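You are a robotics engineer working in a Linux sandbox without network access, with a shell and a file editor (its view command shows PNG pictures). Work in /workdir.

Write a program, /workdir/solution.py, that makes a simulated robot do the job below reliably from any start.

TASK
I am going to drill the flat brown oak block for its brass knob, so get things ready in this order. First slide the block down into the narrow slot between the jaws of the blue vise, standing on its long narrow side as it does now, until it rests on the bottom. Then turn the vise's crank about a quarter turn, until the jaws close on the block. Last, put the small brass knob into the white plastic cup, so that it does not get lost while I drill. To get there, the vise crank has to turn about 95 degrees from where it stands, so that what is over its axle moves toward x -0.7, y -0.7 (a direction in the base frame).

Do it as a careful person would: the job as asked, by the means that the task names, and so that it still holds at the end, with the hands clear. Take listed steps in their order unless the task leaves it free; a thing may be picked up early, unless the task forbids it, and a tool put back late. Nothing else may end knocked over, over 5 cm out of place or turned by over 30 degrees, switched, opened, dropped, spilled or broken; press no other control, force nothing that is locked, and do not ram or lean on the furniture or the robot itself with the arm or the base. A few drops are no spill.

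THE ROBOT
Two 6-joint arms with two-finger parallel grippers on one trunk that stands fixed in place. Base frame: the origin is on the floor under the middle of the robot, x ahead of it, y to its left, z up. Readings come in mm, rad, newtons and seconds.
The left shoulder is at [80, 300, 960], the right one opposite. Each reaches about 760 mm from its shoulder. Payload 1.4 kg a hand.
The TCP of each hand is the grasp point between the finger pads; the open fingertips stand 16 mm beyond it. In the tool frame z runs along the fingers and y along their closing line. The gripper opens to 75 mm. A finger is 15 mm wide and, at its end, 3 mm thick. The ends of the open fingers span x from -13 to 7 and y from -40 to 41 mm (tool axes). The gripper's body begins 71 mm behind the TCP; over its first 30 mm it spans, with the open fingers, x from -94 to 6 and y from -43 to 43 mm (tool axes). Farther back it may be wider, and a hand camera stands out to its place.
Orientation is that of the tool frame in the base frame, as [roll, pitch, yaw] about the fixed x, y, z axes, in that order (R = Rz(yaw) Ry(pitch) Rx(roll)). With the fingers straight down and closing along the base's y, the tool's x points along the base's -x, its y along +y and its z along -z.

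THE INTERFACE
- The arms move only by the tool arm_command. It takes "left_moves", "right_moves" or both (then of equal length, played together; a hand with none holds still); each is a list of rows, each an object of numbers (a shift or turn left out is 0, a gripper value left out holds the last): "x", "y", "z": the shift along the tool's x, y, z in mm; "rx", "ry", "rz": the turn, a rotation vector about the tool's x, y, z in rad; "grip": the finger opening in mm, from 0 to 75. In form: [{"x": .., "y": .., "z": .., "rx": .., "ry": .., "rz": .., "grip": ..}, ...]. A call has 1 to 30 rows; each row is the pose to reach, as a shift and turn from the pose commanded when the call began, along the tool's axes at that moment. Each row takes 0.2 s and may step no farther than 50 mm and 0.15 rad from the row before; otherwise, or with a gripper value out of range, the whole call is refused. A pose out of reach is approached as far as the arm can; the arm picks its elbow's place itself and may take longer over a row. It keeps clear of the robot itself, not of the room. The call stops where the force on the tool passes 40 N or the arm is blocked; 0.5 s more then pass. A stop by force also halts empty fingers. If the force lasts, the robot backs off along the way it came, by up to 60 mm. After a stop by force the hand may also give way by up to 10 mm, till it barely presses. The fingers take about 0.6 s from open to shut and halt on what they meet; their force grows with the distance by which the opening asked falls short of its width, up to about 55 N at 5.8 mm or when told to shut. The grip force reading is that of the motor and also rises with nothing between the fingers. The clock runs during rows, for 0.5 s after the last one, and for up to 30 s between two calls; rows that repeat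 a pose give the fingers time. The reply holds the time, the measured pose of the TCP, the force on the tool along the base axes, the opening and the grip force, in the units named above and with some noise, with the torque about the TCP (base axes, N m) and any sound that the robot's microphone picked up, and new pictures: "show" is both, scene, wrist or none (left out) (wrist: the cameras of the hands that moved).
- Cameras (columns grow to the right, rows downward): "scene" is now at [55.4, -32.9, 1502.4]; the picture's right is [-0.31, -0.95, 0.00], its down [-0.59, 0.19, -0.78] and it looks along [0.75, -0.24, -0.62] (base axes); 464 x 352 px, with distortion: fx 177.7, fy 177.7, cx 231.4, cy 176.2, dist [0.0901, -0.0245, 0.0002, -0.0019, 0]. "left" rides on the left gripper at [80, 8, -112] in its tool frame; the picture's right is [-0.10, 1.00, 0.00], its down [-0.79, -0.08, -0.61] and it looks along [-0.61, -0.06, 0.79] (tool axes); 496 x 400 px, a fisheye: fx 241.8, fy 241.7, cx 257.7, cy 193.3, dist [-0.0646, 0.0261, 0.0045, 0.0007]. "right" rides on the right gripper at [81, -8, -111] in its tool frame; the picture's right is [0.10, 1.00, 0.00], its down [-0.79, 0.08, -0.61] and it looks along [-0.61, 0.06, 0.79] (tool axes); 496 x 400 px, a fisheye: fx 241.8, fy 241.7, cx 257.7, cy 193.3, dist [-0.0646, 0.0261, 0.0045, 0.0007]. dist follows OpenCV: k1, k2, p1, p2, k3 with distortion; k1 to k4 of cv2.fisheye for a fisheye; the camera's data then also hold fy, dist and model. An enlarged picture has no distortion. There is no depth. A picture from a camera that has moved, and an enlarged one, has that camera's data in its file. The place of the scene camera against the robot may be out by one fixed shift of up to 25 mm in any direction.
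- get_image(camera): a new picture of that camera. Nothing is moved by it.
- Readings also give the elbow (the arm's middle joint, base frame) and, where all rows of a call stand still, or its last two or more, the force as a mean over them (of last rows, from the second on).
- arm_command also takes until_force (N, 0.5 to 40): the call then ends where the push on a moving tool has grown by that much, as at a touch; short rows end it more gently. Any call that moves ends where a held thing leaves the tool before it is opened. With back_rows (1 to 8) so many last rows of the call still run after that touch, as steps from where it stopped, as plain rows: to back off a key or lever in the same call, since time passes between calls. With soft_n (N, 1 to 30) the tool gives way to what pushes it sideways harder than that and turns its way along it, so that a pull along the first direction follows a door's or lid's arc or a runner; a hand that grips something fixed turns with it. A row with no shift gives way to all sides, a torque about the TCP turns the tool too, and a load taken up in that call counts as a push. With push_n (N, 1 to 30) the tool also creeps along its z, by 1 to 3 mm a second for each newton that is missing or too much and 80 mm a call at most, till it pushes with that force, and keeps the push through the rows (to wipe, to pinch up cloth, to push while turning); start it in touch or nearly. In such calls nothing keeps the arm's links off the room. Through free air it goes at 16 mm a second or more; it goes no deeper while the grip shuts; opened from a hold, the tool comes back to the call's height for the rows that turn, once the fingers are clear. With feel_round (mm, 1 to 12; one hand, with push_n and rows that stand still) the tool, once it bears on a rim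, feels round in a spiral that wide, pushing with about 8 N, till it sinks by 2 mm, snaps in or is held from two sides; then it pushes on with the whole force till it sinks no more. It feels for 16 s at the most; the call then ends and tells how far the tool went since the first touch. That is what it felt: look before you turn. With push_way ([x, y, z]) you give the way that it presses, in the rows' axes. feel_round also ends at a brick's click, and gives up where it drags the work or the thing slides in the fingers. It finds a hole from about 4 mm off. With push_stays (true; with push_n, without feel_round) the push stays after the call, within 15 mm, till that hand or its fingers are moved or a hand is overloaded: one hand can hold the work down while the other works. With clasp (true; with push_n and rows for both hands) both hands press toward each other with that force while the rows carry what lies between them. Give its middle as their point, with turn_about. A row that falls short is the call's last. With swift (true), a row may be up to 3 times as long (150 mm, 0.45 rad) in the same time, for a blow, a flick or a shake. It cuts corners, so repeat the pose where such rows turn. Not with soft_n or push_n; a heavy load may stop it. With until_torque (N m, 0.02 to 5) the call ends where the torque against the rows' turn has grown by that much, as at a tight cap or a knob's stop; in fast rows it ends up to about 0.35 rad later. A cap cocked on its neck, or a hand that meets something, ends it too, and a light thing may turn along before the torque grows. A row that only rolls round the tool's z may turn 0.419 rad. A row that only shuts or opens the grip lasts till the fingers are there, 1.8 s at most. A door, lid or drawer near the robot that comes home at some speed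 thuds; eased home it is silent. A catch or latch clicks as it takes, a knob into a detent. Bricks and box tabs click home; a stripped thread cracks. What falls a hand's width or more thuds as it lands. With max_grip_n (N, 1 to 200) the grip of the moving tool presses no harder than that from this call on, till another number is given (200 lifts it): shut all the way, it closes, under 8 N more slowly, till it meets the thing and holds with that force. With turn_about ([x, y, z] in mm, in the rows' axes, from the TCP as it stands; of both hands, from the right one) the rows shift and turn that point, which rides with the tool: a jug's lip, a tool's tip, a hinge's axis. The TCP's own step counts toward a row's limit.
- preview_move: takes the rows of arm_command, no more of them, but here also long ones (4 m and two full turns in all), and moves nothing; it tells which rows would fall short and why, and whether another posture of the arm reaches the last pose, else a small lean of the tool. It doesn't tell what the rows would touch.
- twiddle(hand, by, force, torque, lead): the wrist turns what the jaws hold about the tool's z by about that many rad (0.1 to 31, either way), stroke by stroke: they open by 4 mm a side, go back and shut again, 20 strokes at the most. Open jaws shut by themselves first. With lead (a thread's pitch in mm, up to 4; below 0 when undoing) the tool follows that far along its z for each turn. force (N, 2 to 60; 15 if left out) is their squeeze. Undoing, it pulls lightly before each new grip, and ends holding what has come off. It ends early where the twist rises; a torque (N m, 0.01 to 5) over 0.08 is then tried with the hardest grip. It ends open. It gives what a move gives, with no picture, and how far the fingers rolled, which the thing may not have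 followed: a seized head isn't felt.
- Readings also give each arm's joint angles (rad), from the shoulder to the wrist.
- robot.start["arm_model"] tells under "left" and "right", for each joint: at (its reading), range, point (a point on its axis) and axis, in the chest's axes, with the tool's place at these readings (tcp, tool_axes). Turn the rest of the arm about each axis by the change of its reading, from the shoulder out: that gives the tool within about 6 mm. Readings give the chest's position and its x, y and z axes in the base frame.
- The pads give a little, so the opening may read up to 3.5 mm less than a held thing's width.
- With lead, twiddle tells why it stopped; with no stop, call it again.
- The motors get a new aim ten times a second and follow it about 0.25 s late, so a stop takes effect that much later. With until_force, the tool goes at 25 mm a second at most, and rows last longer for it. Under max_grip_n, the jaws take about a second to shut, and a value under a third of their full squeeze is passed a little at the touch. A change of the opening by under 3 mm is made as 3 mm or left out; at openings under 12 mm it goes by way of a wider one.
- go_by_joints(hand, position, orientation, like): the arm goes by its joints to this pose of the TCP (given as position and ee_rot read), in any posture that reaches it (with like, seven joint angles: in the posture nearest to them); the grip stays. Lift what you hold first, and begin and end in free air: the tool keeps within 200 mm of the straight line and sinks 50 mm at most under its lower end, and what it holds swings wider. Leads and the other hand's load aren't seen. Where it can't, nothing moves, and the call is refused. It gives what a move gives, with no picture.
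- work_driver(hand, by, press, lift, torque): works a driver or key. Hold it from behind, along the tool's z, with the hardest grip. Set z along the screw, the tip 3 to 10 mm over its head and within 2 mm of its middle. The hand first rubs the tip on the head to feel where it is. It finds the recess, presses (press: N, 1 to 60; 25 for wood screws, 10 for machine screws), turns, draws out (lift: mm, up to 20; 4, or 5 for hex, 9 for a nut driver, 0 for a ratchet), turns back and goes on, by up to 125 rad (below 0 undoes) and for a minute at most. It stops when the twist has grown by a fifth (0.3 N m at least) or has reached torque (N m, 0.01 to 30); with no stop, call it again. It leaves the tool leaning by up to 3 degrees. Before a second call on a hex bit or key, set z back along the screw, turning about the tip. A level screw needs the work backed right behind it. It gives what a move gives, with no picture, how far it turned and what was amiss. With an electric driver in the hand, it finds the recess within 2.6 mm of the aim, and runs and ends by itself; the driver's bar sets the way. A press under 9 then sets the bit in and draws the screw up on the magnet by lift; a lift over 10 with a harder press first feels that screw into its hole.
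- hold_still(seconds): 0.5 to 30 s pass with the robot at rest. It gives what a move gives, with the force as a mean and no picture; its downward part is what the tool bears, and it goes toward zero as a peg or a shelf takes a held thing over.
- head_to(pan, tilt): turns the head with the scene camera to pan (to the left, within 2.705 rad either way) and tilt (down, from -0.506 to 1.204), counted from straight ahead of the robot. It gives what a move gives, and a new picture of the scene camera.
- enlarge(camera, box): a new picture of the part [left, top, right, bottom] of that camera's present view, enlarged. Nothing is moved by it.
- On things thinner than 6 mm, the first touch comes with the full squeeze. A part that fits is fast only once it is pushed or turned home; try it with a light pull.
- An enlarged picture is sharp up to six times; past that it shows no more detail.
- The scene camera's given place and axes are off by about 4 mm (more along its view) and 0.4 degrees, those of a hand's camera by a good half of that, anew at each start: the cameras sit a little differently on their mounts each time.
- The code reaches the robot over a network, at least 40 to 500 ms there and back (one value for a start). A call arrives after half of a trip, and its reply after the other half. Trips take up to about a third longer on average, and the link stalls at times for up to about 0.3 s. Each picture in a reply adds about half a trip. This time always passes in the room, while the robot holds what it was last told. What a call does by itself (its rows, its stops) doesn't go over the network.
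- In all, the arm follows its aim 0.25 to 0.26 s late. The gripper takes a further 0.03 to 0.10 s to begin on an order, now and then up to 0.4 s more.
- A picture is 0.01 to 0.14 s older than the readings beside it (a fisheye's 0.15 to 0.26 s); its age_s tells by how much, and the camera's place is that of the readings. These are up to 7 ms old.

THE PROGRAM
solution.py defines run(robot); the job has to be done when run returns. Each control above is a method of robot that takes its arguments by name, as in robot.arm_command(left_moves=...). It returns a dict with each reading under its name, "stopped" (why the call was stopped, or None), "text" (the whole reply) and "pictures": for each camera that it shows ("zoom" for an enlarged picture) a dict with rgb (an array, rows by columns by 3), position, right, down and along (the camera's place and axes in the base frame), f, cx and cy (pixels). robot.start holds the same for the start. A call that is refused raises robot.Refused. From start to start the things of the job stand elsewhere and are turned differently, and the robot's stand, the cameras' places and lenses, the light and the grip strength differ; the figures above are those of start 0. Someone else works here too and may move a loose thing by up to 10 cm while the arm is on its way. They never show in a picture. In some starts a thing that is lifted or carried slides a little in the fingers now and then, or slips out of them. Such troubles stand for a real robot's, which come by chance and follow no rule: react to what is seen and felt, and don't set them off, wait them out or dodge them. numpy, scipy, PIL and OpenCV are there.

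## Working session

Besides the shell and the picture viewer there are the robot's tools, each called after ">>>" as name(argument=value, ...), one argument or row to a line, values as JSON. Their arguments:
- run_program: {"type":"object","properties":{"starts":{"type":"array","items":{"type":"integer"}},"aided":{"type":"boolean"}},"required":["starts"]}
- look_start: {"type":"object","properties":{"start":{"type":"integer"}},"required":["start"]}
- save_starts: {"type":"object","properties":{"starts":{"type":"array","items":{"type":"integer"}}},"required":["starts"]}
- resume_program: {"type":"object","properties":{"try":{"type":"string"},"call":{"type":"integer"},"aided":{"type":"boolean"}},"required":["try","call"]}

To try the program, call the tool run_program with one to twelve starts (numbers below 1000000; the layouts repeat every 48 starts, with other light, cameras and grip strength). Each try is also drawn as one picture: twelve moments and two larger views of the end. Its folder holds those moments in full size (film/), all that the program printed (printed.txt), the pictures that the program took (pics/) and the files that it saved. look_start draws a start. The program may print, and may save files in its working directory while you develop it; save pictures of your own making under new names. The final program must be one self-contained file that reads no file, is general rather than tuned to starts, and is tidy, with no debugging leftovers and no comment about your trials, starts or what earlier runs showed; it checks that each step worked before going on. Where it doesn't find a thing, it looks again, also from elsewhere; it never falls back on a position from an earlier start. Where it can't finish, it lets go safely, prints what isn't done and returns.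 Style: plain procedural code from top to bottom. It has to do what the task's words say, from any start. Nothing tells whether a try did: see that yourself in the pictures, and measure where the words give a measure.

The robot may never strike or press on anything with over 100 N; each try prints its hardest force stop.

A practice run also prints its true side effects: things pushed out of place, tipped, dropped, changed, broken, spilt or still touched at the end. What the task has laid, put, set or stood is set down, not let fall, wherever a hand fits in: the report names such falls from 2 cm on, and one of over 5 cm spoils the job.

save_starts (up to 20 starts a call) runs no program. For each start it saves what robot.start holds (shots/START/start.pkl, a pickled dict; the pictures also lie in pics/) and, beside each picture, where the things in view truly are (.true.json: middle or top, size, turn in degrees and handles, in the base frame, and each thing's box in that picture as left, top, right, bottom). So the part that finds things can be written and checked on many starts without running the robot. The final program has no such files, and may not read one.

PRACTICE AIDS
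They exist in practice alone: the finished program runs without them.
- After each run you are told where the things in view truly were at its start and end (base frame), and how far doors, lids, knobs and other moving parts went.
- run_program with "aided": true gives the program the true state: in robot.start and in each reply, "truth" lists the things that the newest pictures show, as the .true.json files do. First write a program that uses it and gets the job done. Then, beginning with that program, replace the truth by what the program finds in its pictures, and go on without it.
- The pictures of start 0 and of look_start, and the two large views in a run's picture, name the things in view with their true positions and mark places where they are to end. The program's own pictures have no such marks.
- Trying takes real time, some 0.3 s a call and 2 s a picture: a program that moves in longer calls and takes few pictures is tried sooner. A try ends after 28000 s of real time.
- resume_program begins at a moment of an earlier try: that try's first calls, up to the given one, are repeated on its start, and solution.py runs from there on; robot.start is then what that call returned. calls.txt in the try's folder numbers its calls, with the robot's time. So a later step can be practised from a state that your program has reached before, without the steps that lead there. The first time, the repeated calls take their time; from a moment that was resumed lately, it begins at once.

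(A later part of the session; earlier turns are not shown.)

View /workdir/pics/m.png

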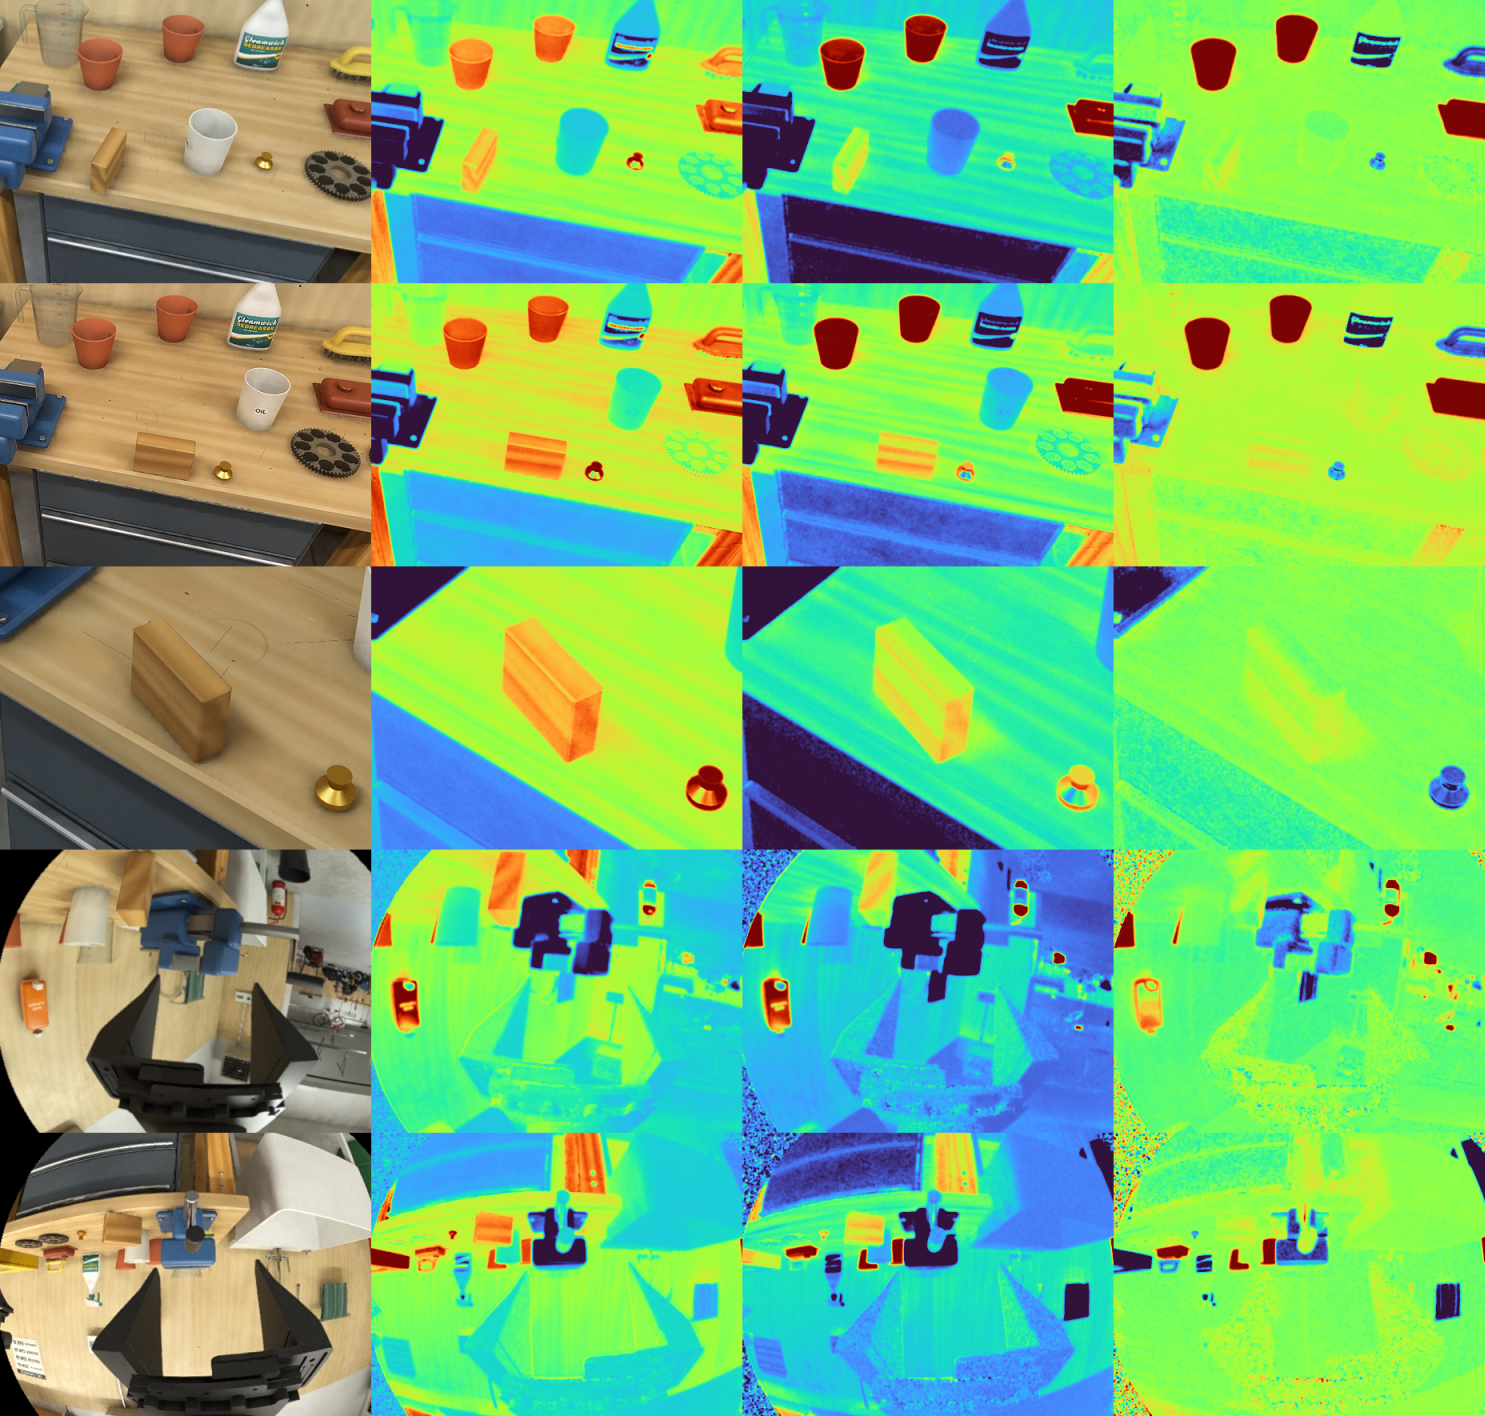

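```bash
cd /workdir && ls && cat kin.py && cat dev.py dev2.py
```

```text
dev.py
dev2.py
e1.py
e10.py
e11.py
e12.py
e13.py
e14.py
e2.py
e3.py
e4.py
e5.py
e6.py
e7.py
e8.py
e9.py
kin.py
mont.py
pics
r2.py
runs
shots
solution.py
start0
t1.py
tab.py
vfit.pkl
vfit.py
vis.py
vm.py
import numpy as np
from scipy.spatial.transform import Rotation as Rot
SIDE={'left':1,'right':-1}
LO=np.array([-2.58,-1.536,0.035,-1.536,0.035,-2.059]); HI=np.array([3.019,2.059,3.054,1.536,3.106,2.059])
def rot(axis,a): return Rot.from_rotvec(np.array(axis,float)*a).as_matrix()
def tool(yaw,pitch,roll=0.):
    return rot([0,0,1],yaw)@rot([0,1,0],-pitch)@np.diag([-1.,1,-1])@rot([0,0,1],roll)
def fk(hand,q):
    s=SIDE[hand]; q=np.array(q,float)
    if len(q)==7: q=np.delete(q,2)
    A=rot([0,0,1],-s*q[0]); e=np.pi/2-q[1]; f=1.811-q[1]-q[2]; g=np.pi/2-q[1]-q[2]-q[3]
    d=lambda a:np.array([np.cos(a),0,np.sin(a)])
    W=np.array([60,300*s,960])+A@(np.array([20,0,0])+264*d(e)+252.3*d(f)+74*d(g))
    R=A@rot([0,1,0],-g-np.pi/2)@rot([1,0,0],s*(q[4]-np.pi/2))@rot([0,0,1],s*q[5])@np.diag([-1.,1,-1])
    return W+R@[44,0,166.3],R
def ik(hand,p,R):
    s=SIDE[hand]; W=p-R@[44,0,166.3]-[60,300*s,960]
    az=np.arctan2(W[1],W[0]); B=rot([0,0,1],-az)@R
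    g=np.arctan2(B[2,2],B[0,2]); side=np.arcsin(np.clip(B[1,2],-1,1))
    C=(rot([0,1,0],-g-np.pi/2)@rot([1,0,0],side)).T@B@np.diag([-1.,1,-1])
    roll=np.arctan2(C[1,0],C[0,0])
    r=np.hypot(W[0],W[1])-20-74*np.cos(g); z=W[2]-74*np.sin(g); D=np.hypot(r,z)
    c=np.clip((D*D-264**2-252.3**2)/(2*264*252.3),-1,1); b=np.arccos(c)
    e=np.arctan2(z,r)+np.arctan2(252.3*np.sin(b),264+252.3*np.cos(b))
    q1=np.pi/2-e; q2=1.811-q1-(e-b); q3=np.pi/2-q1-q2-g
    q3=(q3+np.pi)%(2*np.pi)-np.pi
    return np.array([-s*az,q1,q2,q3,np.pi/2+s*side,s*roll]),516.3-D
if __name__=='__main__':
    import pickle,json
    for s in [0,4]:
        d=pickle.load(open(f'shots/{s}/start.pkl','rb'))
        for h in ['left','right']:
            q=d['arm_model'][h]['at']; p,R=fk(h,q); print(p.round(1),d[h+'_position'],Rot.from_matrix(R).as_euler('xyz').round(3),d[h+'_ee_rot'],ik(h,p,R)[0].round(3),np.round(q,3))
    for v,yaw in [((731,-66),45),((731,4),45),((696,-31),45),((767,40),45),((564,270),90)]:
      for h in ['right','left']:
       for y in [yaw,yaw-180]:
        for off in [0,35]:
            out=[]
            for th in range(0,100,10):
                R=tool(np.radians(y),np.radians(th)); p=np.array([v[0]-off*np.cos(np.radians(y)),v[1]-off*np.sin(np.radians(y)),1018])
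                q,m=ik(h,p,R); out.append('%4d%s'%(m,' ' if (q>LO).all() and (q<HI).all() else '*'))
            if max(int(o[:4]) for o in out)>-30: print(v,h,y,off,' '.join(out))
import pickle, json, time
def pose(r,h):
    return np.array(r[h+'_position']),Rot.from_euler('xyz',r[h+'_ee_rot']).as_matrix()
def project(c,P):
    d=np.atleast_2d(P)-c['position']; x,y,z=d@c['right'],d@c['down'],d@c['along']
    k=c.get('dist'); fy=c.get('fy',c['f'])
    if c.get('model')=='fisheye':
        r=np.hypot(x,y); t=np.arctan2(r,z); t2=t*t
        s=t*(1+t2*(k[0]+t2*(k[1]+t2*(k[2]+t2*k[3]))))/np.maximum(r,1e-9); u,v=x*s,y*s
    else:
        u,v=x/z,y/z
        if k is not None:
            r2=u*u+v*v; s=1+r2*(k[0]+r2*(k[1]+r2*k[4]))
            u,v=u*s+2*k[2]*u*v+k[3]*(r2+2*u*u),v*s+k[2]*(r2+2*v*v)+2*k[3]*u*v
    return np.stack([c['cx']+c['f']*u,c['cy']+fy*v],1)
def truth(r):
    t=r['truth']
    if isinstance(t,dict): t=t.get('things',t)
    return {x['name']:x for x in t}
def goj(robot,h,p,R):
    r=robot.go_by_joints(hand=h,position=[float(x) for x in p],orientation=[float(x) for x in Rot.from_matrix(R).as_euler('xyz')])
    a,b=pose(r,h); print('goj',h,np.round(p),'err',(a-p).round(1),np.degrees(Rot.from_matrix(b@R.T).as_rotvec()).round(1),'F',r[h+'_contact_force'],r['stopped'],r['t'])
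    return r
CMD={}
Z=np.array([0,0,1.])
def rep(r,h,tag=''):
    a,b=pose(r,h); p,R=CMD[h]
    print(tag,h[0],np.round(p),'err',(a-p).round(1),np.degrees(Rot.from_matrix(b@R.T).as_rotvec()).round(1),'F',r[h+'_contact_force'],'w',r[h+'_gripper_width'],r[h+'_grip_force'],r['stopped'],r['t'])
def gj(robot,h,p,R):
    r=robot.go_by_joints(hand=h,position=[float(x) for x in p],orientation=[float(x) for x in Rot.from_matrix(R).as_euler('xyz')])
    CMD[h]=(np.array(p,float),R); rep(r,h,'gj'); return r
def path(robot,h,poses,grip=None,tag='',**k):
    p0,R0=CMD[h]; rows=[]
    for p,R in poses:
        d=R0.T@(p-p0); w=Rot.from_matrix(R0.T@R).as_rotvec()
        rows.append(dict(zip(['x','y','z','rx','ry','rz'],map(float,np.r_[d,w]))))
        if grip is not None: rows[-1]['grip']=grip
    r=robot.arm_command(**{h+'_moves':rows},**k); CMD[h]=(np.array(poses[-1][0],float),poses[-1][1]); rep(r,h,tag)
    if r['stopped']: CMD[h]=pose(r,h)
    return r
def mv(robot,h,p,R=None,step=30,**k):
    p0,R0=CMD[h]; R=R0 if R is None else R; p=np.array(p,float); w=Rot.from_matrix(R@R0.T).as_rotvec()
    n=int(max(1,np.ceil(np.linalg.norm(p-p0)/step),np.ceil(np.linalg.norm(w)/0.12)))
    return path(robot,h,[(p0+(p-p0)*i/n,Rot.from_rotvec(w*i/n).as_matrix()@R0) for i in range(1,n+1)],**k)
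def zoom(robot,cam,c,P,w):
    u=project(c,np.array(P,float))[0]; H,W=c['rgb'].shape[:2]; h=w*H/W
    x=np.clip(u[0],w,W-w); y=np.clip(u[1],h,H-h)
    return robot.enlarge(camera=cam,box=[int(x-w),int(y-h),int(x+w),int(y+h)])
def tb(r,*names):
    T=truth(r)
    for n in names:
        t=T.get(n); print('   ',n,t and (t.get('centre'),t.get('yaw'),t.get('tilt'),t.get('now')))
    return T
def qm(r,h): return np.delete(np.array(r[h+'_joint angles']),2)
def rep(r,h,tag=''):
    a,b=pose(r,h); p,R=CMD[h]
    print('%5.1f'%r['t'],tag,h[0],np.round(a).astype(int),'e',np.round(a-p).astype(int),'dq',np.round(1000*(ik(h,p,R)[0]-qm(r,h))).astype(int),'F',np.round(r[h+'_contact_force']).astype(int),'w',r[h+'_gripper_width'],round(r[h+'_grip_force']),(r['stopped'] or '')[:70])
LAST={}
def settle(robot,h,p,R,n=3,r=None,**k):
    q=ik(h,np.array(p,float),R)[0]
    for i in range(n):
        e=0 if r is None else ik(h,*CMD[h])[0]-qm(r,h)
        r=mv(robot,h,*fk(h,q+e),**k)
        if r['stopped'] or np.linalg.norm(pose(r,h)[0]-p)<2: break
    return r
```

```bash
cd /workdir && cat vis.py vm.py vfit.py mont.py; ls runs runs/019_start48 runs/019_start48/pics
```

```text
import numpy as np, cv2, json, itertools
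from scipy.spatial import ConvexHull
from scipy.spatial.transform import Rotation as Rot
from scipy.ndimage import map_coordinates, gaussian_filter1d
def load(f):
    c=json.load(open(f.replace('.png','.json')))
    for k in ('position','right','down','along'): c[k]=np.array(c[k],float)
    c['rgb']=cv2.imread(f)[:,:,::-1].copy(); return c
def frame(R=np.eye(3),t=(0,0,0)):
    T=np.eye(4); T[:3,:3]=R; T[:3,3]=t; return T
def cam_frame(c):
    u,_,v=np.linalg.svd(np.array([c['right'],c['down'],c['along']]).T); return frame(u@v,c['position'])
def apply(T,P): return P@T[:3,:3].T+T[:3,3]
def twist(x): return frame(Rot.from_rotvec(x[3:6]).as_matrix(),x[:3])
inv=np.linalg.inv
def pix(c,Q):
    x,y,z=Q[...,0],Q[...,1],Q[...,2]; k=c.get('dist')
    if c.get('model')=='fisheye':
        r=np.hypot(x,y); t=np.arctan2(r,z); t2=t*t
        s=t*(1+t2*(k[0]+t2*(k[1]+t2*(k[2]+t2*k[3]))))/np.maximum(r,1e-9); u,v=x*s,y*s
    else:
        u,v=x/z,y/z
        if k is not None:
            r2=u*u+v*v; s=1+r2*(k[0]+r2*(k[1]+r2*k[4]))
            u,v=u*s+2*k[2]*u*v+k[3]*(r2+2*u*u),v*s+k[2]*(r2+2*v*v)+2*k[3]*u*v
    return np.stack([c['cx']+c['f']*u,c['cy']+c.get('fy',c['f'])*v],-1)
def boxv(x0,x1,y0,y1,z0,z1,r=0.,smooth=True):
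    D=np.eye(3)
    if smooth and r>0: 
        D=np.array([d for d in itertools.product((0,1,2),repeat=3) if max(d)==2],float); D/=np.linalg.norm(D,axis=1)[:,None]
    c=np.array([x0+x1,y0+y1,z0+z1])/2; h=np.array([x1-x0,y1-y0,z1-z0])/2
    return np.vstack([c+np.array(s)*(h-r+r*D) for s in itertools.product((-1,1),repeat=3)])
def rod(axis,rings,c=(0,0),n=24):
    a=np.arange(n)*2*np.pi/n
    V=np.vstack([np.stack([c[0]+r*np.cos(a),c[1]+r*np.sin(a),np.full(n,h)],1) for h,r in rings])
    return V if axis==2 else V[:,[2,0,1]]
def solid(V,tag):
    H=ConvexHull(V).equations; H=H[np.unique(H.round(4),axis=0,return_index=True)[1]]
    return dict(V=V,H=H,tag=tag)
def first_hit(parts,eye,P,skip=None):
    best=np.full(len(P),np.inf); who=np.full(len(P),-1)
    for k,p in enumerate(parts):
        if k==skip: continue
        a=(P-eye)@p['H'][:,:3].T; b=-(p['H'][:,:3]@eye+p['H'][:,3])
        t=b/np.where(np.abs(a)<1e-9,1e-9,a)
        t0=np.where(a<0,t,0).max(1); t1=np.where(a>=0,t,np.inf).min(1)
        hit=(t0<t1)&(t0<best); best[hit]=t0[hit]; who[hit]=k
    return best,who
def outline(parts,T,c,step=5):
    """T: model -> camera"""
    eye=inv(T)[:3,3]; out=[]
    for k,p in enumerate(parts):
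        Q=apply(T,p['V']); m=Q.mean(0); m/=np.linalg.norm(m); e1=np.cross([0,1,0],m); e1/=np.linalg.norm(e1); e2=np.cross(m,e1)
        d=Q@m
        if d.min()<3: continue
        uv=np.stack([Q@e1/d,Q@e2/d],1)*c['f']; h=ConvexHull(uv).vertices; g=np.roll(h,-1)
        L=np.linalg.norm(uv[g]-uv[h],axis=1); S=np.r_[0,np.cumsum(L)]; s=np.arange(step/2,S[-1],max(step,S[-1]/400))
        i=np.searchsorted(S,s)-1; w=(s-S[i])/L[i]; a,b=h[i],g[i]; w=w*d[a]/(w*d[a]+(1-w)*d[b])
        P=p['V'][a]+(p['V'][b]-p['V'][a])*w[:,None]
        N=np.cross(p['V'][b]-p['V'][a],P-eye); N/=np.linalg.norm(N,axis=1)[:,None]
        off=N*np.linalg.norm(P-eye,axis=1)[:,None]/c['f']
        ti,_=first_hit(parts,eye,P-1.0*off,k); to,who=first_hit(parts,eye,P+2.5*off,k)
        q=apply(T,P); u=pix(c,q); t=pix(c,apply(T,P+0.01*(p['V'][b]-p['V'][a])))-u
        n=np.stack([t[:,1],-t[:,0]],1); n/=np.linalg.norm(n,axis=1)[:,None]+1e-12
        Hh,W=c['rgb'].shape[:2]
        ok=(ti>0.995)&(to>0.995)&(q[:,2]>1)&(u[:,0]>2)&(u[:,0]<W-3)&(u[:,1]>2)&(u[:,1]<Hh-3)
        for j in np.flatnonzero(ok): out.append((k,a[j],b[j],w[j],*P[j],*u[j],*n[j],who[j]))
    o=np.array(out).reshape(-1,12)
    return dict(part=o[:,0].astype(int),a=o[:,1].astype(int),b=o[:,2].astype(int),w=o[:,3],P=o[:,4:7],u=o[:,7:9],n=o[:,9:11],behind=o[:,11].astype(int))
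def warm(rgb):
    f=cv2.GaussianBlur(rgb.astype(np.float32),(0,0),0.7)+6; return np.log(f[...,0]/f[...,2])
def draw(c,o,sc=2,col=(0,255,0),im=None):
    if im is None: im=cv2.resize(c['rgb'][:,:,::-1],None,fx=sc,fy=sc,interpolation=cv2.INTER_CUBIC)
    for u in (o['u'] if isinstance(o,dict) else o): cv2.circle(im,(int(round(((u[0]+.5)*sc-.5)*4)),int(round(((u[1]+.5)*sc-.5)*4))),4,col,-1,cv2.LINE_AA,2)
    return im
def tile(ims,cols):
    H=max(i.shape[0] for i in ims); W=max(i.shape[1] for i in ims)
    M=np.zeros((H*((len(ims)+cols-1)//cols),W*min(cols,len(ims)),3),np.uint8)
    for k,i in enumerate(ims): M[k//cols*H:k//cols*H+i.shape[0],k%cols*W:k%cols*W+i.shape[1]]=i
    return M
def blueness(rgb):
    f=cv2.GaussianBlur(rgb.astype(np.float32),(0,0),0.7)+6
    return 1/(1+np.exp(np.clip((0.5-np.log(f[...,2]/f[...,0]))/0.12,-30,30)))
def profile(img,o,reach):
    s=np.arange(-reach,reach+0.01,0.5); U=o['u'][:,None]+s[None,:,None]*o['n'][:,None]
    return s,cv2.remap(img,U[...,0].astype(np.float32),U[...,1].astype(np.float32),cv2.INTER_LINEAR,borderMode=cv2.BORDER_REPLICATE)
def peak(s,g,reach):
    k=np.argmax((g*np.exp(-0.5*(s/reach)**2))[:,1:-1],1)+1; i=np.arange(len(k))
    for _ in range(3):
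        k=np.clip(k+(g[i,k+1]>g[i,k]).astype(int)-(g[i,k-1]>g[i,k]).astype(int),1,len(s)-2)
    a,b,c=g[i,k-1],g[i,k],g[i,k+1]
    return s[k]+0.5*np.clip(0.5*(a-c)/np.minimum(a-2*b+c,-1e-9),-1,1),b
def sub(o,m): return {k:v[m] for k,v in o.items()}
from vis import *
P0=dict(pl_in=21,pl_out=24,pl_w=50,pl_z0=22,pl_z1=50,
 mj0=-60,mj1=-26,mj_w=50,mj_z0=5,mj_z1=48,mj_r=7,
 lo0=-68,lo1=-38,lo_w=30,lo_z0=-55,lo_z1=8,lo_r=7,
 fj0=25,fj1=55,fj_w=50,fj_z0=5,fj_z1=50,fj_r=7,
 bd0=22,bd1=125,bd_w=40,bd_z0=-75,bd_z1=8,bd_r=9,
 bs0=5,bs1=150,bs_w=75,bs_z0=-80,bs_z1=-68,bs_r=4,
 an0=60,an1=120,an_w=28,an_z0=8,an_z1=20,
 bar_w=20,bar_z0=-45,bar_z1=-5,sh_w=25,sh_z0=-3,
 sp_r=10,sp0=-170,h0=-228,h1=-168,h_r=11,arm=-162,fpl_in=21,fpl_out=25)
def verts(p):
    g=lambda k:boxv(p[k+'0'],p[k+'1'],-p[k+'_w'],p[k+'_w'],p[k+'_z0'],p[k+'_z1'],p.get(k+'_r',0),k!='bs')
    return [(g('mj'),1),(g('lo'),1),(g('fj'),1),(g('bd'),1),(g('bs'),1),
      (boxv(-p['pl_out'],-p['pl_in'],-p['pl_w'],p['pl_w'],p['pl_z0'],p['pl_z1']),0),(boxv(p['fpl_in'],p['fpl_out'],-p['pl_w'],p['pl_w'],p['pl_z0'],p['pl_z1']),0),
      (g('an'),0),(boxv(p['lo1']-1,p['bd0']+1,-p['bar_w'],p['bar_w'],p['bar_z0'],p['bar_z1']),0),(boxv(-30,p['bd0']+1,-p['sh_w'],p['sh_w'],p['sh_z0'],0),0),
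      (rod(0,[(p['sp0'],p['sp_r']),(p['lo0'],p['sp_r'])],(0,-28)),0),(rod(0,[(p['h0'],p['h_r']),(p['h1'],p['h_r'])],(0,47)),2),(rod(2,[(-28,6),(47,6)],(p['arm'],0)),0)]
VF={0:(731.3,-66.4,-45),3:(695.9,-31.1,-45),24:(564,270,0)}
def vf(s): x,y,a=VF[s]; return frame(Rot.from_euler('z',a,degrees=True).as_matrix(),(x,y,958))
VIEWS=[(0,'runs/004_start0/pics/004_zoom.png'),(0,'runs/004_start0/pics/005_zoom.png'),(3,'runs/006_start3/pics/004_zoom.png'),(24,'runs/006_start24/pics/004_zoom.png')]+[(3,f'runs/006_start3/pics/{k:03d}_zoom.png') for k in (11,19,25)]+[(24,f'runs/006_start24/pics/{k:03d}_zoom.png') for k in (8,11,15,19,26)]
if __name__=='__main__':
    parts=[solid(*v) for v in verts(P0)]; ims=[]
    for s,f in VIEWS:
        c=load(f); ims.append(draw(c,outline(parts,inv(cam_frame(c))@vf(s),c,3),1))
    cv2.imwrite('pics/m.png',tile(ims,4))
from vm import *
import pickle
from scipy.optimize import least_squares
p=dict(P0); 
for k in ('pl_z1','mj_z1','fj_z1'): p[k]+=8
p['pl_z0']+=10; p['mj_z0']+=8; p['fj_z0']+=8; p['an_z1']+=8; p['an_z0']+=12; p['bd_z1']+=8; p['lo_z1']+=8
C=[load(f) for s,f in VIEWS]; T=[inv(cam_frame(c))@vf(s) for c,(s,f) in zip(C,VIEWS)]; B=[blueness(c['rgb']) for c in C]
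F=[cv2.GaussianBlur(c['rgb'].astype(np.float32),(0,0),0.7)**0.5 for c in C]
def match(parts,i,reach,allb=False):
    o=outline(parts,T[i],C[i],4); tag=np.array([q['tag']==1 for q in parts]+[False])
    pol=tag[o['part']].astype(int)-tag[o['behind']]
    s,v=profile(B[i],o,reach+3); g=-gaussian_filter1d(v,max(1.5,reach/4),axis=1,order=1)*pol[:,None]*max(1.5,reach/4)*2.5
    d,st=peak(s,g,reach); ok=(pol!=0)&(st>0.3)
    if allb:
        s,v=profile(F[i],o,reach+3); g=np.linalg.norm(gaussian_filter1d(v,1.5,axis=1,order=1),axis=2)
        d2,st2=peak(s,g,reach); use=(pol==0)&~tag[o['part']]&(st2>0.15); d=np.where(use,d2,d); ok|=use
        near=(pol!=0)&(np.abs(d2-d)<1.5); d=np.where(near,d2,d)
    o['t']=o['u']+d[:,None]*o['n']; return sub(o,ok)
def pose_fit(parts,i,reach):
    o=match(parts,i,reach); T0=T[i]
    f=lambda x:np.r_[((pix(C[i],apply(T0@twist(x*[1,1,1,.01,.01,.01]),o['P']))-o['t'])*o['n']).sum(1),x*0.05*reach]
    x=least_squares(f,np.zeros(6),loss='cauchy',f_scale=reach/3).x; T[i]=T0@twist(x*[1,1,1,.01,.01,.01])
parts=[solid(*v) for v in verts(p)]
for i in range(len(C)):
    for reach in (50,40,40,30,20,14,10): pose_fit(parts,i,reach)
keys=[k for k in p if k not in('pl_w','pl_in','fpl_in')]
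for it,reach in enumerate((14,12,10,8,8,6,6,5,4,4,3,3,2.5,2.5)):
    parts=[solid(*v) for v in verts(p)]
    O=[match(parts,i,reach,it>3) for i in range(len(C))]; p0=np.array([p[k] for k in keys],float)
    def f(x):
        q=dict(p); q.update(zip(keys,p0+x[:len(keys)])); V=[v for v,t in verts(q)]; off=np.r_[0,np.cumsum([len(v) for v in V])]; V=np.vstack(V); r=[x[:len(keys)]*0.3]
        for i,o in enumerate(O):
            P=V[off[o['part']]+o['a']]*(1-o['w'][:,None])+V[off[o['part']]+o['b']]*o['w'][:,None]
            y=x[len(keys)+6*i:][:6]; r+=[((pix(C[i],apply(T[i]@twist(y*[1,1,1,.01,.01,.01]),P))-o['t'])*o['n']).sum(1),y*0.1]
        return np.concatenate(r)
    R=least_squares(f,np.zeros(len(keys)+6*len(C)),loss='cauchy',f_scale=reach/3,max_nfev=6); x=R.x
    p.update(zip(keys,p0+x[:len(keys)]))
    for i in range(len(C)): T[i]=T[i]@twist(x[len(keys)+6*i:][:6]*[1,1,1,.01,.01,.01])
    print(it,np.median(np.abs(R.fun)).round(2),end='; ')
print({k:round(float(v),1) for k,v in p.items()}); pickle.dump((p,T),open('vfit.pkl','wb'))
parts=[solid(*v) for v in verts(p)]
cv2.imwrite('pics/m.png',tile([draw(c,outline(parts,t,c,4),1) for c,t in zip(C,T)],4))
for (s,f),c,t in zip(VIEWS,C,T):
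    Ct=vf(s)@inv(t); Cr=cam_frame(c); tcp=np.array([0,-5,137.])
    print(f[5:],'dpos',(Ct[:3,3]-Cr[:3,3]).round(1),'drot',np.degrees(Rot.from_matrix(Ct[:3,:3]@Cr[:3,:3].T).as_rotvec()).round(1),'dtcp',(apply(Ct,tcp)-apply(Cr,tcp)).round(1))
import sys,cv2,numpy as np
out=sys.argv[1]; cols=int(sys.argv[2]); sc=float(sys.argv[3]); fs=sys.argv[4:]
ims=[cv2.resize(cv2.imread(f),None,fx=sc,fy=sc,interpolation=cv2.INTER_CUBIC if sc>1 else cv2.INTER_AREA) for f in fs]
H=max(i.shape[0] for i in ims); W=max(i.shape[1] for i in ims)
M=np.zeros((H*((len(ims)+cols-1)//cols),W*min(cols,len(ims)),3),np.uint8)
for k,(i,f) in enumerate(zip(ims,fs)):
    y,x=k//cols*H,k%cols*W; M[y:y+i.shape[0],x:x+i.shape[1]]=i
    cv2.putText(M,'/'.join(f.split('/')[-3:]).replace('pics/','').replace('.png',''),(x+3,y+12),0,0.4,(0,255,255),1)
cv2.imwrite(out,M)
runs:
002_start1
004_start0
005_start24
005_start3
006_start24
006_start3
007_start12
008_start12
009_start9
010_start9
011_start9
012_start9
013_start9
014_start9
015_start0
015_start1
015_start3
015_start9
016_start9
017_start0
017_start1
017_start2
017_start3
017_start5
017_start6
017_start8
017_start9
018_start9
019_start48
019_start49
019_start50
019_start51
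019_start52
019_start53
019_start54
019_start55
019_start56
019_start58
019_start59
019_start72

runs/019_start48:
calls.txt
film
film.png
pics
printed.txt
solution.py
truth.json

runs/019_start48/pics:
000_left.json
000_left.png
000_right.json
000_right.png
000_scene.json
000_scene.png
003_scene.json
003_scene.png
004_zoom.json
004_zoom.png
005_zoom.json
005_zoom.png
006_zoom.json
006_zoom.png
007_zoom.json
007_zoom.png
008_zoom.json
008_zoom.png
```

```bash
cd /workdir && cat e14.py e5.py e6.py e12.py; cat runs/019_start48/truth.json | head -c 3000; cat tab.py
```

```text
def rep(*a): pass
def zoomf(robot,c,P,f):
    return zoom(robot,'scene',c,P,max(39,232*c['f']/f))
def run(robot):
    gj(robot,'left',[230,520,1050.],tool(0.9,0.3))
    gj(robot,'right',[230,-520,1050.],tool(-0.9,0.3))
    T=truth(robot.start); v=np.array(T['vise jaws']['top']); y=np.radians(T['vise jaws']['yaw']+180); a=np.array([np.cos(y),np.sin(y),0]); n=np.cross(a,Z)
    m=v-150*a
    r=robot.head_to(pan=float(np.arctan2(m[1],m[0]-50)),tilt=0.7); c=r['pictures']['scene']; T.update(truth(r))
    zoomf(robot,c,v-40*n,800)
    zoomf(robot,c,v-320*a+120*n-60*Z,520)
    for k in ('oak block','cabinet knob','oil measuring cup'): zoomf(robot,c,T[k]['centre'],1200)
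    json.dump(T,open('truth.json','w'))
def run(robot):
    T=truth(robot.start); h='right'
    gj(robot,'right',[230,-520,1050.],tool(-0.9,0.3))
    gj(robot,'left',[230,520,1050.],tool(0.9,0.3))
    v=np.array(T['vise jaws']['top']); n=np.array(T['vise crank']['axis']); n/=np.linalg.norm(n); a=np.cross(Z,n)
    r=robot.head_to(pan=float(np.arctan2(v[1]-60,v[0])),tilt=0.7); c=r['pictures']['scene']; T=truth(r)
    zoom(robot,'scene',c,v+Z*30,36)
    b=np.array(T['oak block']['centre']); y=np.radians((T['oak block']['yaw']+90)%180-90); d=np.array([np.cos(y),np.sin(y),0])
    R=tool(y,np.radians(85)); g=b-48*d+Z*15
    gj(robot,h,g-60*d+Z*120,R)
    r=mv(robot,h,g-60*d+Z*60,show='wrist')
    T=truth(r); b=np.array(T['oak block']['centre']); g=b-48*d+Z*15
    r=settle(robot,h,g,R,r=r); robot.get_image(camera=h)
    r=mv(robot,h,*CMD[h],grip=0)
    r=mv(robot,h,g+Z*170,step=15,show='wrist'); tb(zoom(robot,'scene',c,b+Z*150,30),'oak block')
    if r['stopped']: return
    R=tool(np.arctan2(a[1],a[0]),np.radians(85)); p=v-70*a+Z*(60+52+15)
    r=settle(robot,h,p-20*a,R,n=1,r=r,step=15)
    for i,(s,z) in enumerate([(25,75),(25,75),(20,45),(17,20),(15,0),(15,-4)]):
        if r['stopped']: return
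        r=settle(robot,h,p,R,r=r,n=2,step=10,show='wrist'); t=tb(zoom(robot,'scene',c,v+Z*60-20*a,36),'oak block')['oak block']
        p,Rm=pose(r,h); p=p+v-s*a+Z*(z+37.5)-t['centre']; dy=np.radians((np.degrees(np.arctan2(a[1],a[0]))-t['yaw']+90)%180-90); R=rot(Z,dy)@R
    r=settle(robot,h,p,R,r=r,n=3,step=10,show='wrist'); tb(zoom(robot,'scene',c,v+Z*60-20*a,36),'oak block')
    r=mv(robot,h,*CMD[h],grip=42,show='wrist'); tb(r,'oak block')
    r=mv(robot,h,CMD[h][0]-60*a,show='wrist'); tb(zoom(robot,'scene',c,v+Z*60-20*a,36),'oak block')
def run(robot):
    v=np.array([731.3,4.3,958]); n=np.array([1,-1,0])/2**.5; a=np.cross(Z,n); h='right'
    CMD[h]=pose(robot.start,h); R=CMD[h][1]
    r=mv(robot,h,*CMD[h],grip=0)
    for s in (85,72,68,64):
        r=settle(robot,h,v-s*a+Z*48+[3,-3,0],R,r=r,n=1,step=8,show='wrist'); tb(r,'oak block')
    mv(robot,h,v-130*a+Z*120,grip=60)
    gj(robot,'right',[330,-450,1100.],tool(-0.3,1.0))
    c=robot.get_image(camera='scene')['pictures']['scene']; h='left'
    P=lambda f,x:v+x*n-28*Z+rot(n,f)@(75*Z)
    Rf=lambda f:tool(-np.pi/4,np.pi/2,f-0.3)
    r=gj(robot,h,P(0,-290),Rf(0)); r=settle(robot,h,P(0,-270),Rf(0),r=r,show='wrist')
    r=settle(robot,h,P(0,-205),Rf(0),r=r,show='wrist')
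    r=mv(robot,h,*CMD[h],grip=0,show='wrist',max_grip_n=30); zoom(robot,'scene',c,v-120*n,45)
    for f in range(15,150,15):
        f=np.radians(f); r=mv(robot,h,P(f,-205),Rf(min(f,2.2)),show='wrist'); t=truth(zoom(robot,'scene',c,v-120*n,45))
        print('     cmd',round(np.degrees(f)),'crank',t['vise crank']['now'],'jaw',t['vise jaw']['now'],t['oak block']['centre'],r['left_torque'])
    r=mv(robot,h,*pose(r,h)); r=mv(robot,h,*CMD[h],grip=60); mv(robot,h,CMD[h][0]-70*n)
    t=truth(zoom(robot,'scene',c,v-120*n,45)); print('crank',t['vise crank']['now'],'jaw',t['vise jaw']['now'])
    gj(robot,'left',[230,520,1050.],tool(0.9,0.3))
    h='right'; T=truth(robot.get_image(camera='scene')); k=np.array(T['cabinet knob']['centre']); cup=np.array(T['oil measuring cup']['centre'])
    R=tool(0.0,np.radians(50)); r=gj(robot,h,k+Z*140-[40,0,0],R)
    r=settle(robot,h,k+Z*50-[40,0,0],R,r=r,show='wrist'); r=settle(robot,h,k+Z*12,R,r=r,show='wrist')
    r=mv(robot,h,*CMD[h],grip=0,show='wrist'); r=mv(robot,h,k+Z*170,show='wrist'); tb(r,'cabinet knob')
    R=tool(0.1,np.radians(70)); r=settle(robot,h,cup+Z*90,R,r=r,show='wrist'); tb(zoom(robot,'scene',c,cup+Z*50,30),'cabinet knob')
    r=mv(robot,h,*CMD[h],grip=35,show='wrist'); r=mv(robot,h,CMD[h][0]+[-80,0,60]); tb(zoom(robot,'scene',c,cup+Z*50,30),'cabinet knob')
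KP=np.array([80,80,80,10,10,10.])
def jac(h,q):
    return np.array([(fk(h,q+d*1e-4)[0]-fk(h,q)[0])/1e-4/1000 for d in np.eye(6)]).T
def rep(*a): pass
VAR={0:(1.0,0),1:(4.0,0),2:(1.0,6),3:(1.0,-6),5:(4.0,6),6:(4.0,-6),7:(1.0,0),8:(0.4,0),9:(8,0),10:(0.4,0),11:(8,0),12:(4,0)}
KEY={(625,-195):0,(638,-119):1,(562,-251):2,(623,-139):3,(580,-168):5,(554,-197):6,(634,-129):7,(642,-95):8,(630,-124):9,(604,-157):10,(645,-181):11,(647,-105):12}
def run(robot):
    gj(robot,'right',[230,-520,1050.],tool(-0.9,0.3))
    gj(robot,'left',[230,520,1050.],tool(0.9,0.3))
    c=robot.head_to(pan=0.,tilt=0.7); T=truth(c); c=c['pictures']['scene']; h='left'
    step,A=VAR[KEY[tuple(int(x) for x in T['oak block']['centre'][:2])]]; print('VAR deg/row',step,'axial',A)
    v=np.array(T['vise jaws']['top']); n=np.array(T['vise crank']['axis']); n/=np.linalg.norm(n); a=np.cross(Z,n)
    P=lambda f,x=-197:v+x*n-28*Z+rot(n,f)@(75*Z)
    Rf=lambda f:rot(n,f-np.radians(25))@tool(np.arctan2(n[1],n[0]),np.radians(75))
    R=Rf(0)
    def show():
        t=truth(zoom(robot,'scene',c,v-80*n,40))
        print('     crank',t['vise crank']['now'],'jaw',t['vise jaw']['now']); return t['vise crank']['now']
    r=gj(robot,h,P(0)-80*R[:,2],R)
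    off=np.array([-4,-6,-2.])
    r=settle(robot,h,P(0)+off,R,r=r,n=2)
    r=mv(robot,h,*CMD[h],grip=0); off=pose(r,h)[0]-P(0); g=0; F=4
    while g<100:
        ps=[]
        for i in range(int(min(28,np.ceil(25/step)))):
            g+=step; f=np.radians(g); q=ik(h,P(f)+off,Rf(f))[0]; t=np.cross(n,rot(n,f)@Z); k=min(1,g/10)
            ps.append(fk(h,q+jac(h,q).T@(k*(F*t+A*n))/KP))
        r=path(robot,h,ps); d=pose(r,h)[0]-off-(v-28*Z); f1=np.arctan2(-d@a,d@Z)
        if r['stopped'] or step>0.5 or g>100: print('aim',round(g),'read',round(np.degrees(f1)),'F',np.round(r['left_contact_force']),r['left_gripper_width'],(r['stopped'] or '')[:60])
        if r['stopped']: break
    r=mv(robot,h,*pose(r,h)); r=mv(robot,h,*CMD[h],grip=45); mv(robot,h,CMD[h][0]-70*CMD[h][1][:,2]); show()
{"oak block": {"name": "oak block", "centre": [625.0, -195.0, 917.0], "size": [100.0, 30.0, 75.0], "yaw": -123.0, "tilt": 0, "foot_top_z": [880.0, 955.0]}, "vise jaws": {"name": "vise jaws", "top": [731.0, -66.0, 958.0], "size": [100.0, 42.0], "yaw": -135.0}, "vise crank": {"name": "vise crank", "centre": [625.0, 40.0, 960.0], "handles": [[590.0, 74.0, 1005.0]], "moves": "turns", "axis": [0.71, -0.71, 0.0], "pivot": [679.0, -14.0, 930.0], "now": 0.0, "shut_open": [0.0, 360.0]}, "cabinet knob": {"name": "cabinet knob", "centre": [595.0, -343.0, 893.0], "size": [32.0, 32.0, 27.0], "yaw": 73.0, "tilt": 0, "foot_top_z": [880.0, 907.0]}, "oil measuring cup": {"name": "oil measuring cup", "centre": [728.0, -378.0, 930.0], "size": [84.0, 82.0, 100.0], "yaw": 27.0, "tilt": 0, "foot_top_z": [880.0, 980.0]}, "drive sprocket": {"name": "drive sprocket", "centre": [508.0, -454.0, 886.0], "size": [120.0, 120.0, 12.0], "yaw": 45.0, "tilt": 0, "foot_top_z": [880.0, 892.0]}, "rag cabinet top drawer": {"name":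 "rag cabinet top drawer", "centre": [631.0, -419.0, 713.0], "handles": [[516.0, -304.0, 804.0]], "moves": "slides", "axis": [-0.71, 0.71, 0.0], "now": -0.0, "shut_open": [0.0, 392.0]}, "valve cover": {"name": "valve cover", "centre": [557.0, -645.0, 902.0], "size": [170.0, 100.0, 45.0], "yaw": 45.0, "tilt": 0, "foot_top_z": [880.0, 925.0]}, "vise jaw": {"name": "vise jaw", "centre": [700.0, -35.0, 968.0], "moves": "slides", "axis": [0.71, -0.71, 0.0], "now": 0.0, "shut_open": [0.0, 42.0]}}import json,pickle,numpy as np,sys
for s in range(36):
    d=pickle.load(open(f'shots/{s}/start.pkl','rb'))
    T={}
    for c in ['scene','left','right']:
        for t in json.load(open(f'shots/{s}/pics/000_{c}.true.json'))['things']:
            T.setdefault(t['name'],t)
    g=lambda n,k:T.get(n,{}).get(k)
    i=lambda v:None if v is None else [int(x) for x in v]
    p=d['pictures']['scene']
    print(s,'blk',i(g('oak block','centre')),i(g('oak block','size')),g('oak block','yaw'),'| jaws',i(g('vise jaws','top')),i(g('vise jaws','size')),g('vise jaws','yaw'),'| piv',i(g('vise crank','pivot')),'h',i(g('vise crank','handles')[0]),'| knob',i(g('cabinet knob','centre')),'cup',i(g('oil measuring cup','centre')),'f',p['f'],p['rgb'].shape[:2],d['head pan, tilt'], 'R',i(d['right_position']),'L',i(d['left_position']))
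    if s<36: print('    ',[ (n) for n in T if n not in ('oak block','vise jaws','vise crank','cabinet knob','oil measuring cup','vise jaw')], i(g('cabinet knob','size')),i(g('oil measuring cup','size')), g('vise jaw','shut_open'), d['pictures']['right']['f'],d['pictures']['right']['rgb'].shape)
```

```bash
cd /workdir && python3 mont.py pics/m.png 3 1 runs/019_start48/pics/003_scene.png runs/019_start48/pics/004_zoom.png runs/019_start48/pics/005_zoom.png runs/019_start48/pics/006_zoom.png runs/019_start48/pics/007_zoom.png runs/019_start48/pics/008_zoom.png; cat runs/019_start48/pics/004_zoom.json; cat runs/019_start48/pics/003_scene.json
```

```text
{"position": [54.6, -30.2, 1499.3], "right": [-0.2876, -0.9578, 0.0], "down": [-0.6169, 0.1852, -0.765], "along": [0.7326, -0.22, -0.6441], "f": 811.2, "cx": 406.5, "cy": 166.7, "age_s": 0.038}{"position": [54.6, -30.2, 1499.3], "right": [-0.2876, -0.9577, 0.0], "down": [-0.6169, 0.1853, -0.7649], "along": [0.7326, -0.22, -0.6441], "f": 214.3, "cx": 231.4, "cy": 176.2, "fy": 214.3, "dist": [0.0901, -0.0245, 0.0002, -0.0019, 0], "model": "radial", "age_s": 0.025}
```

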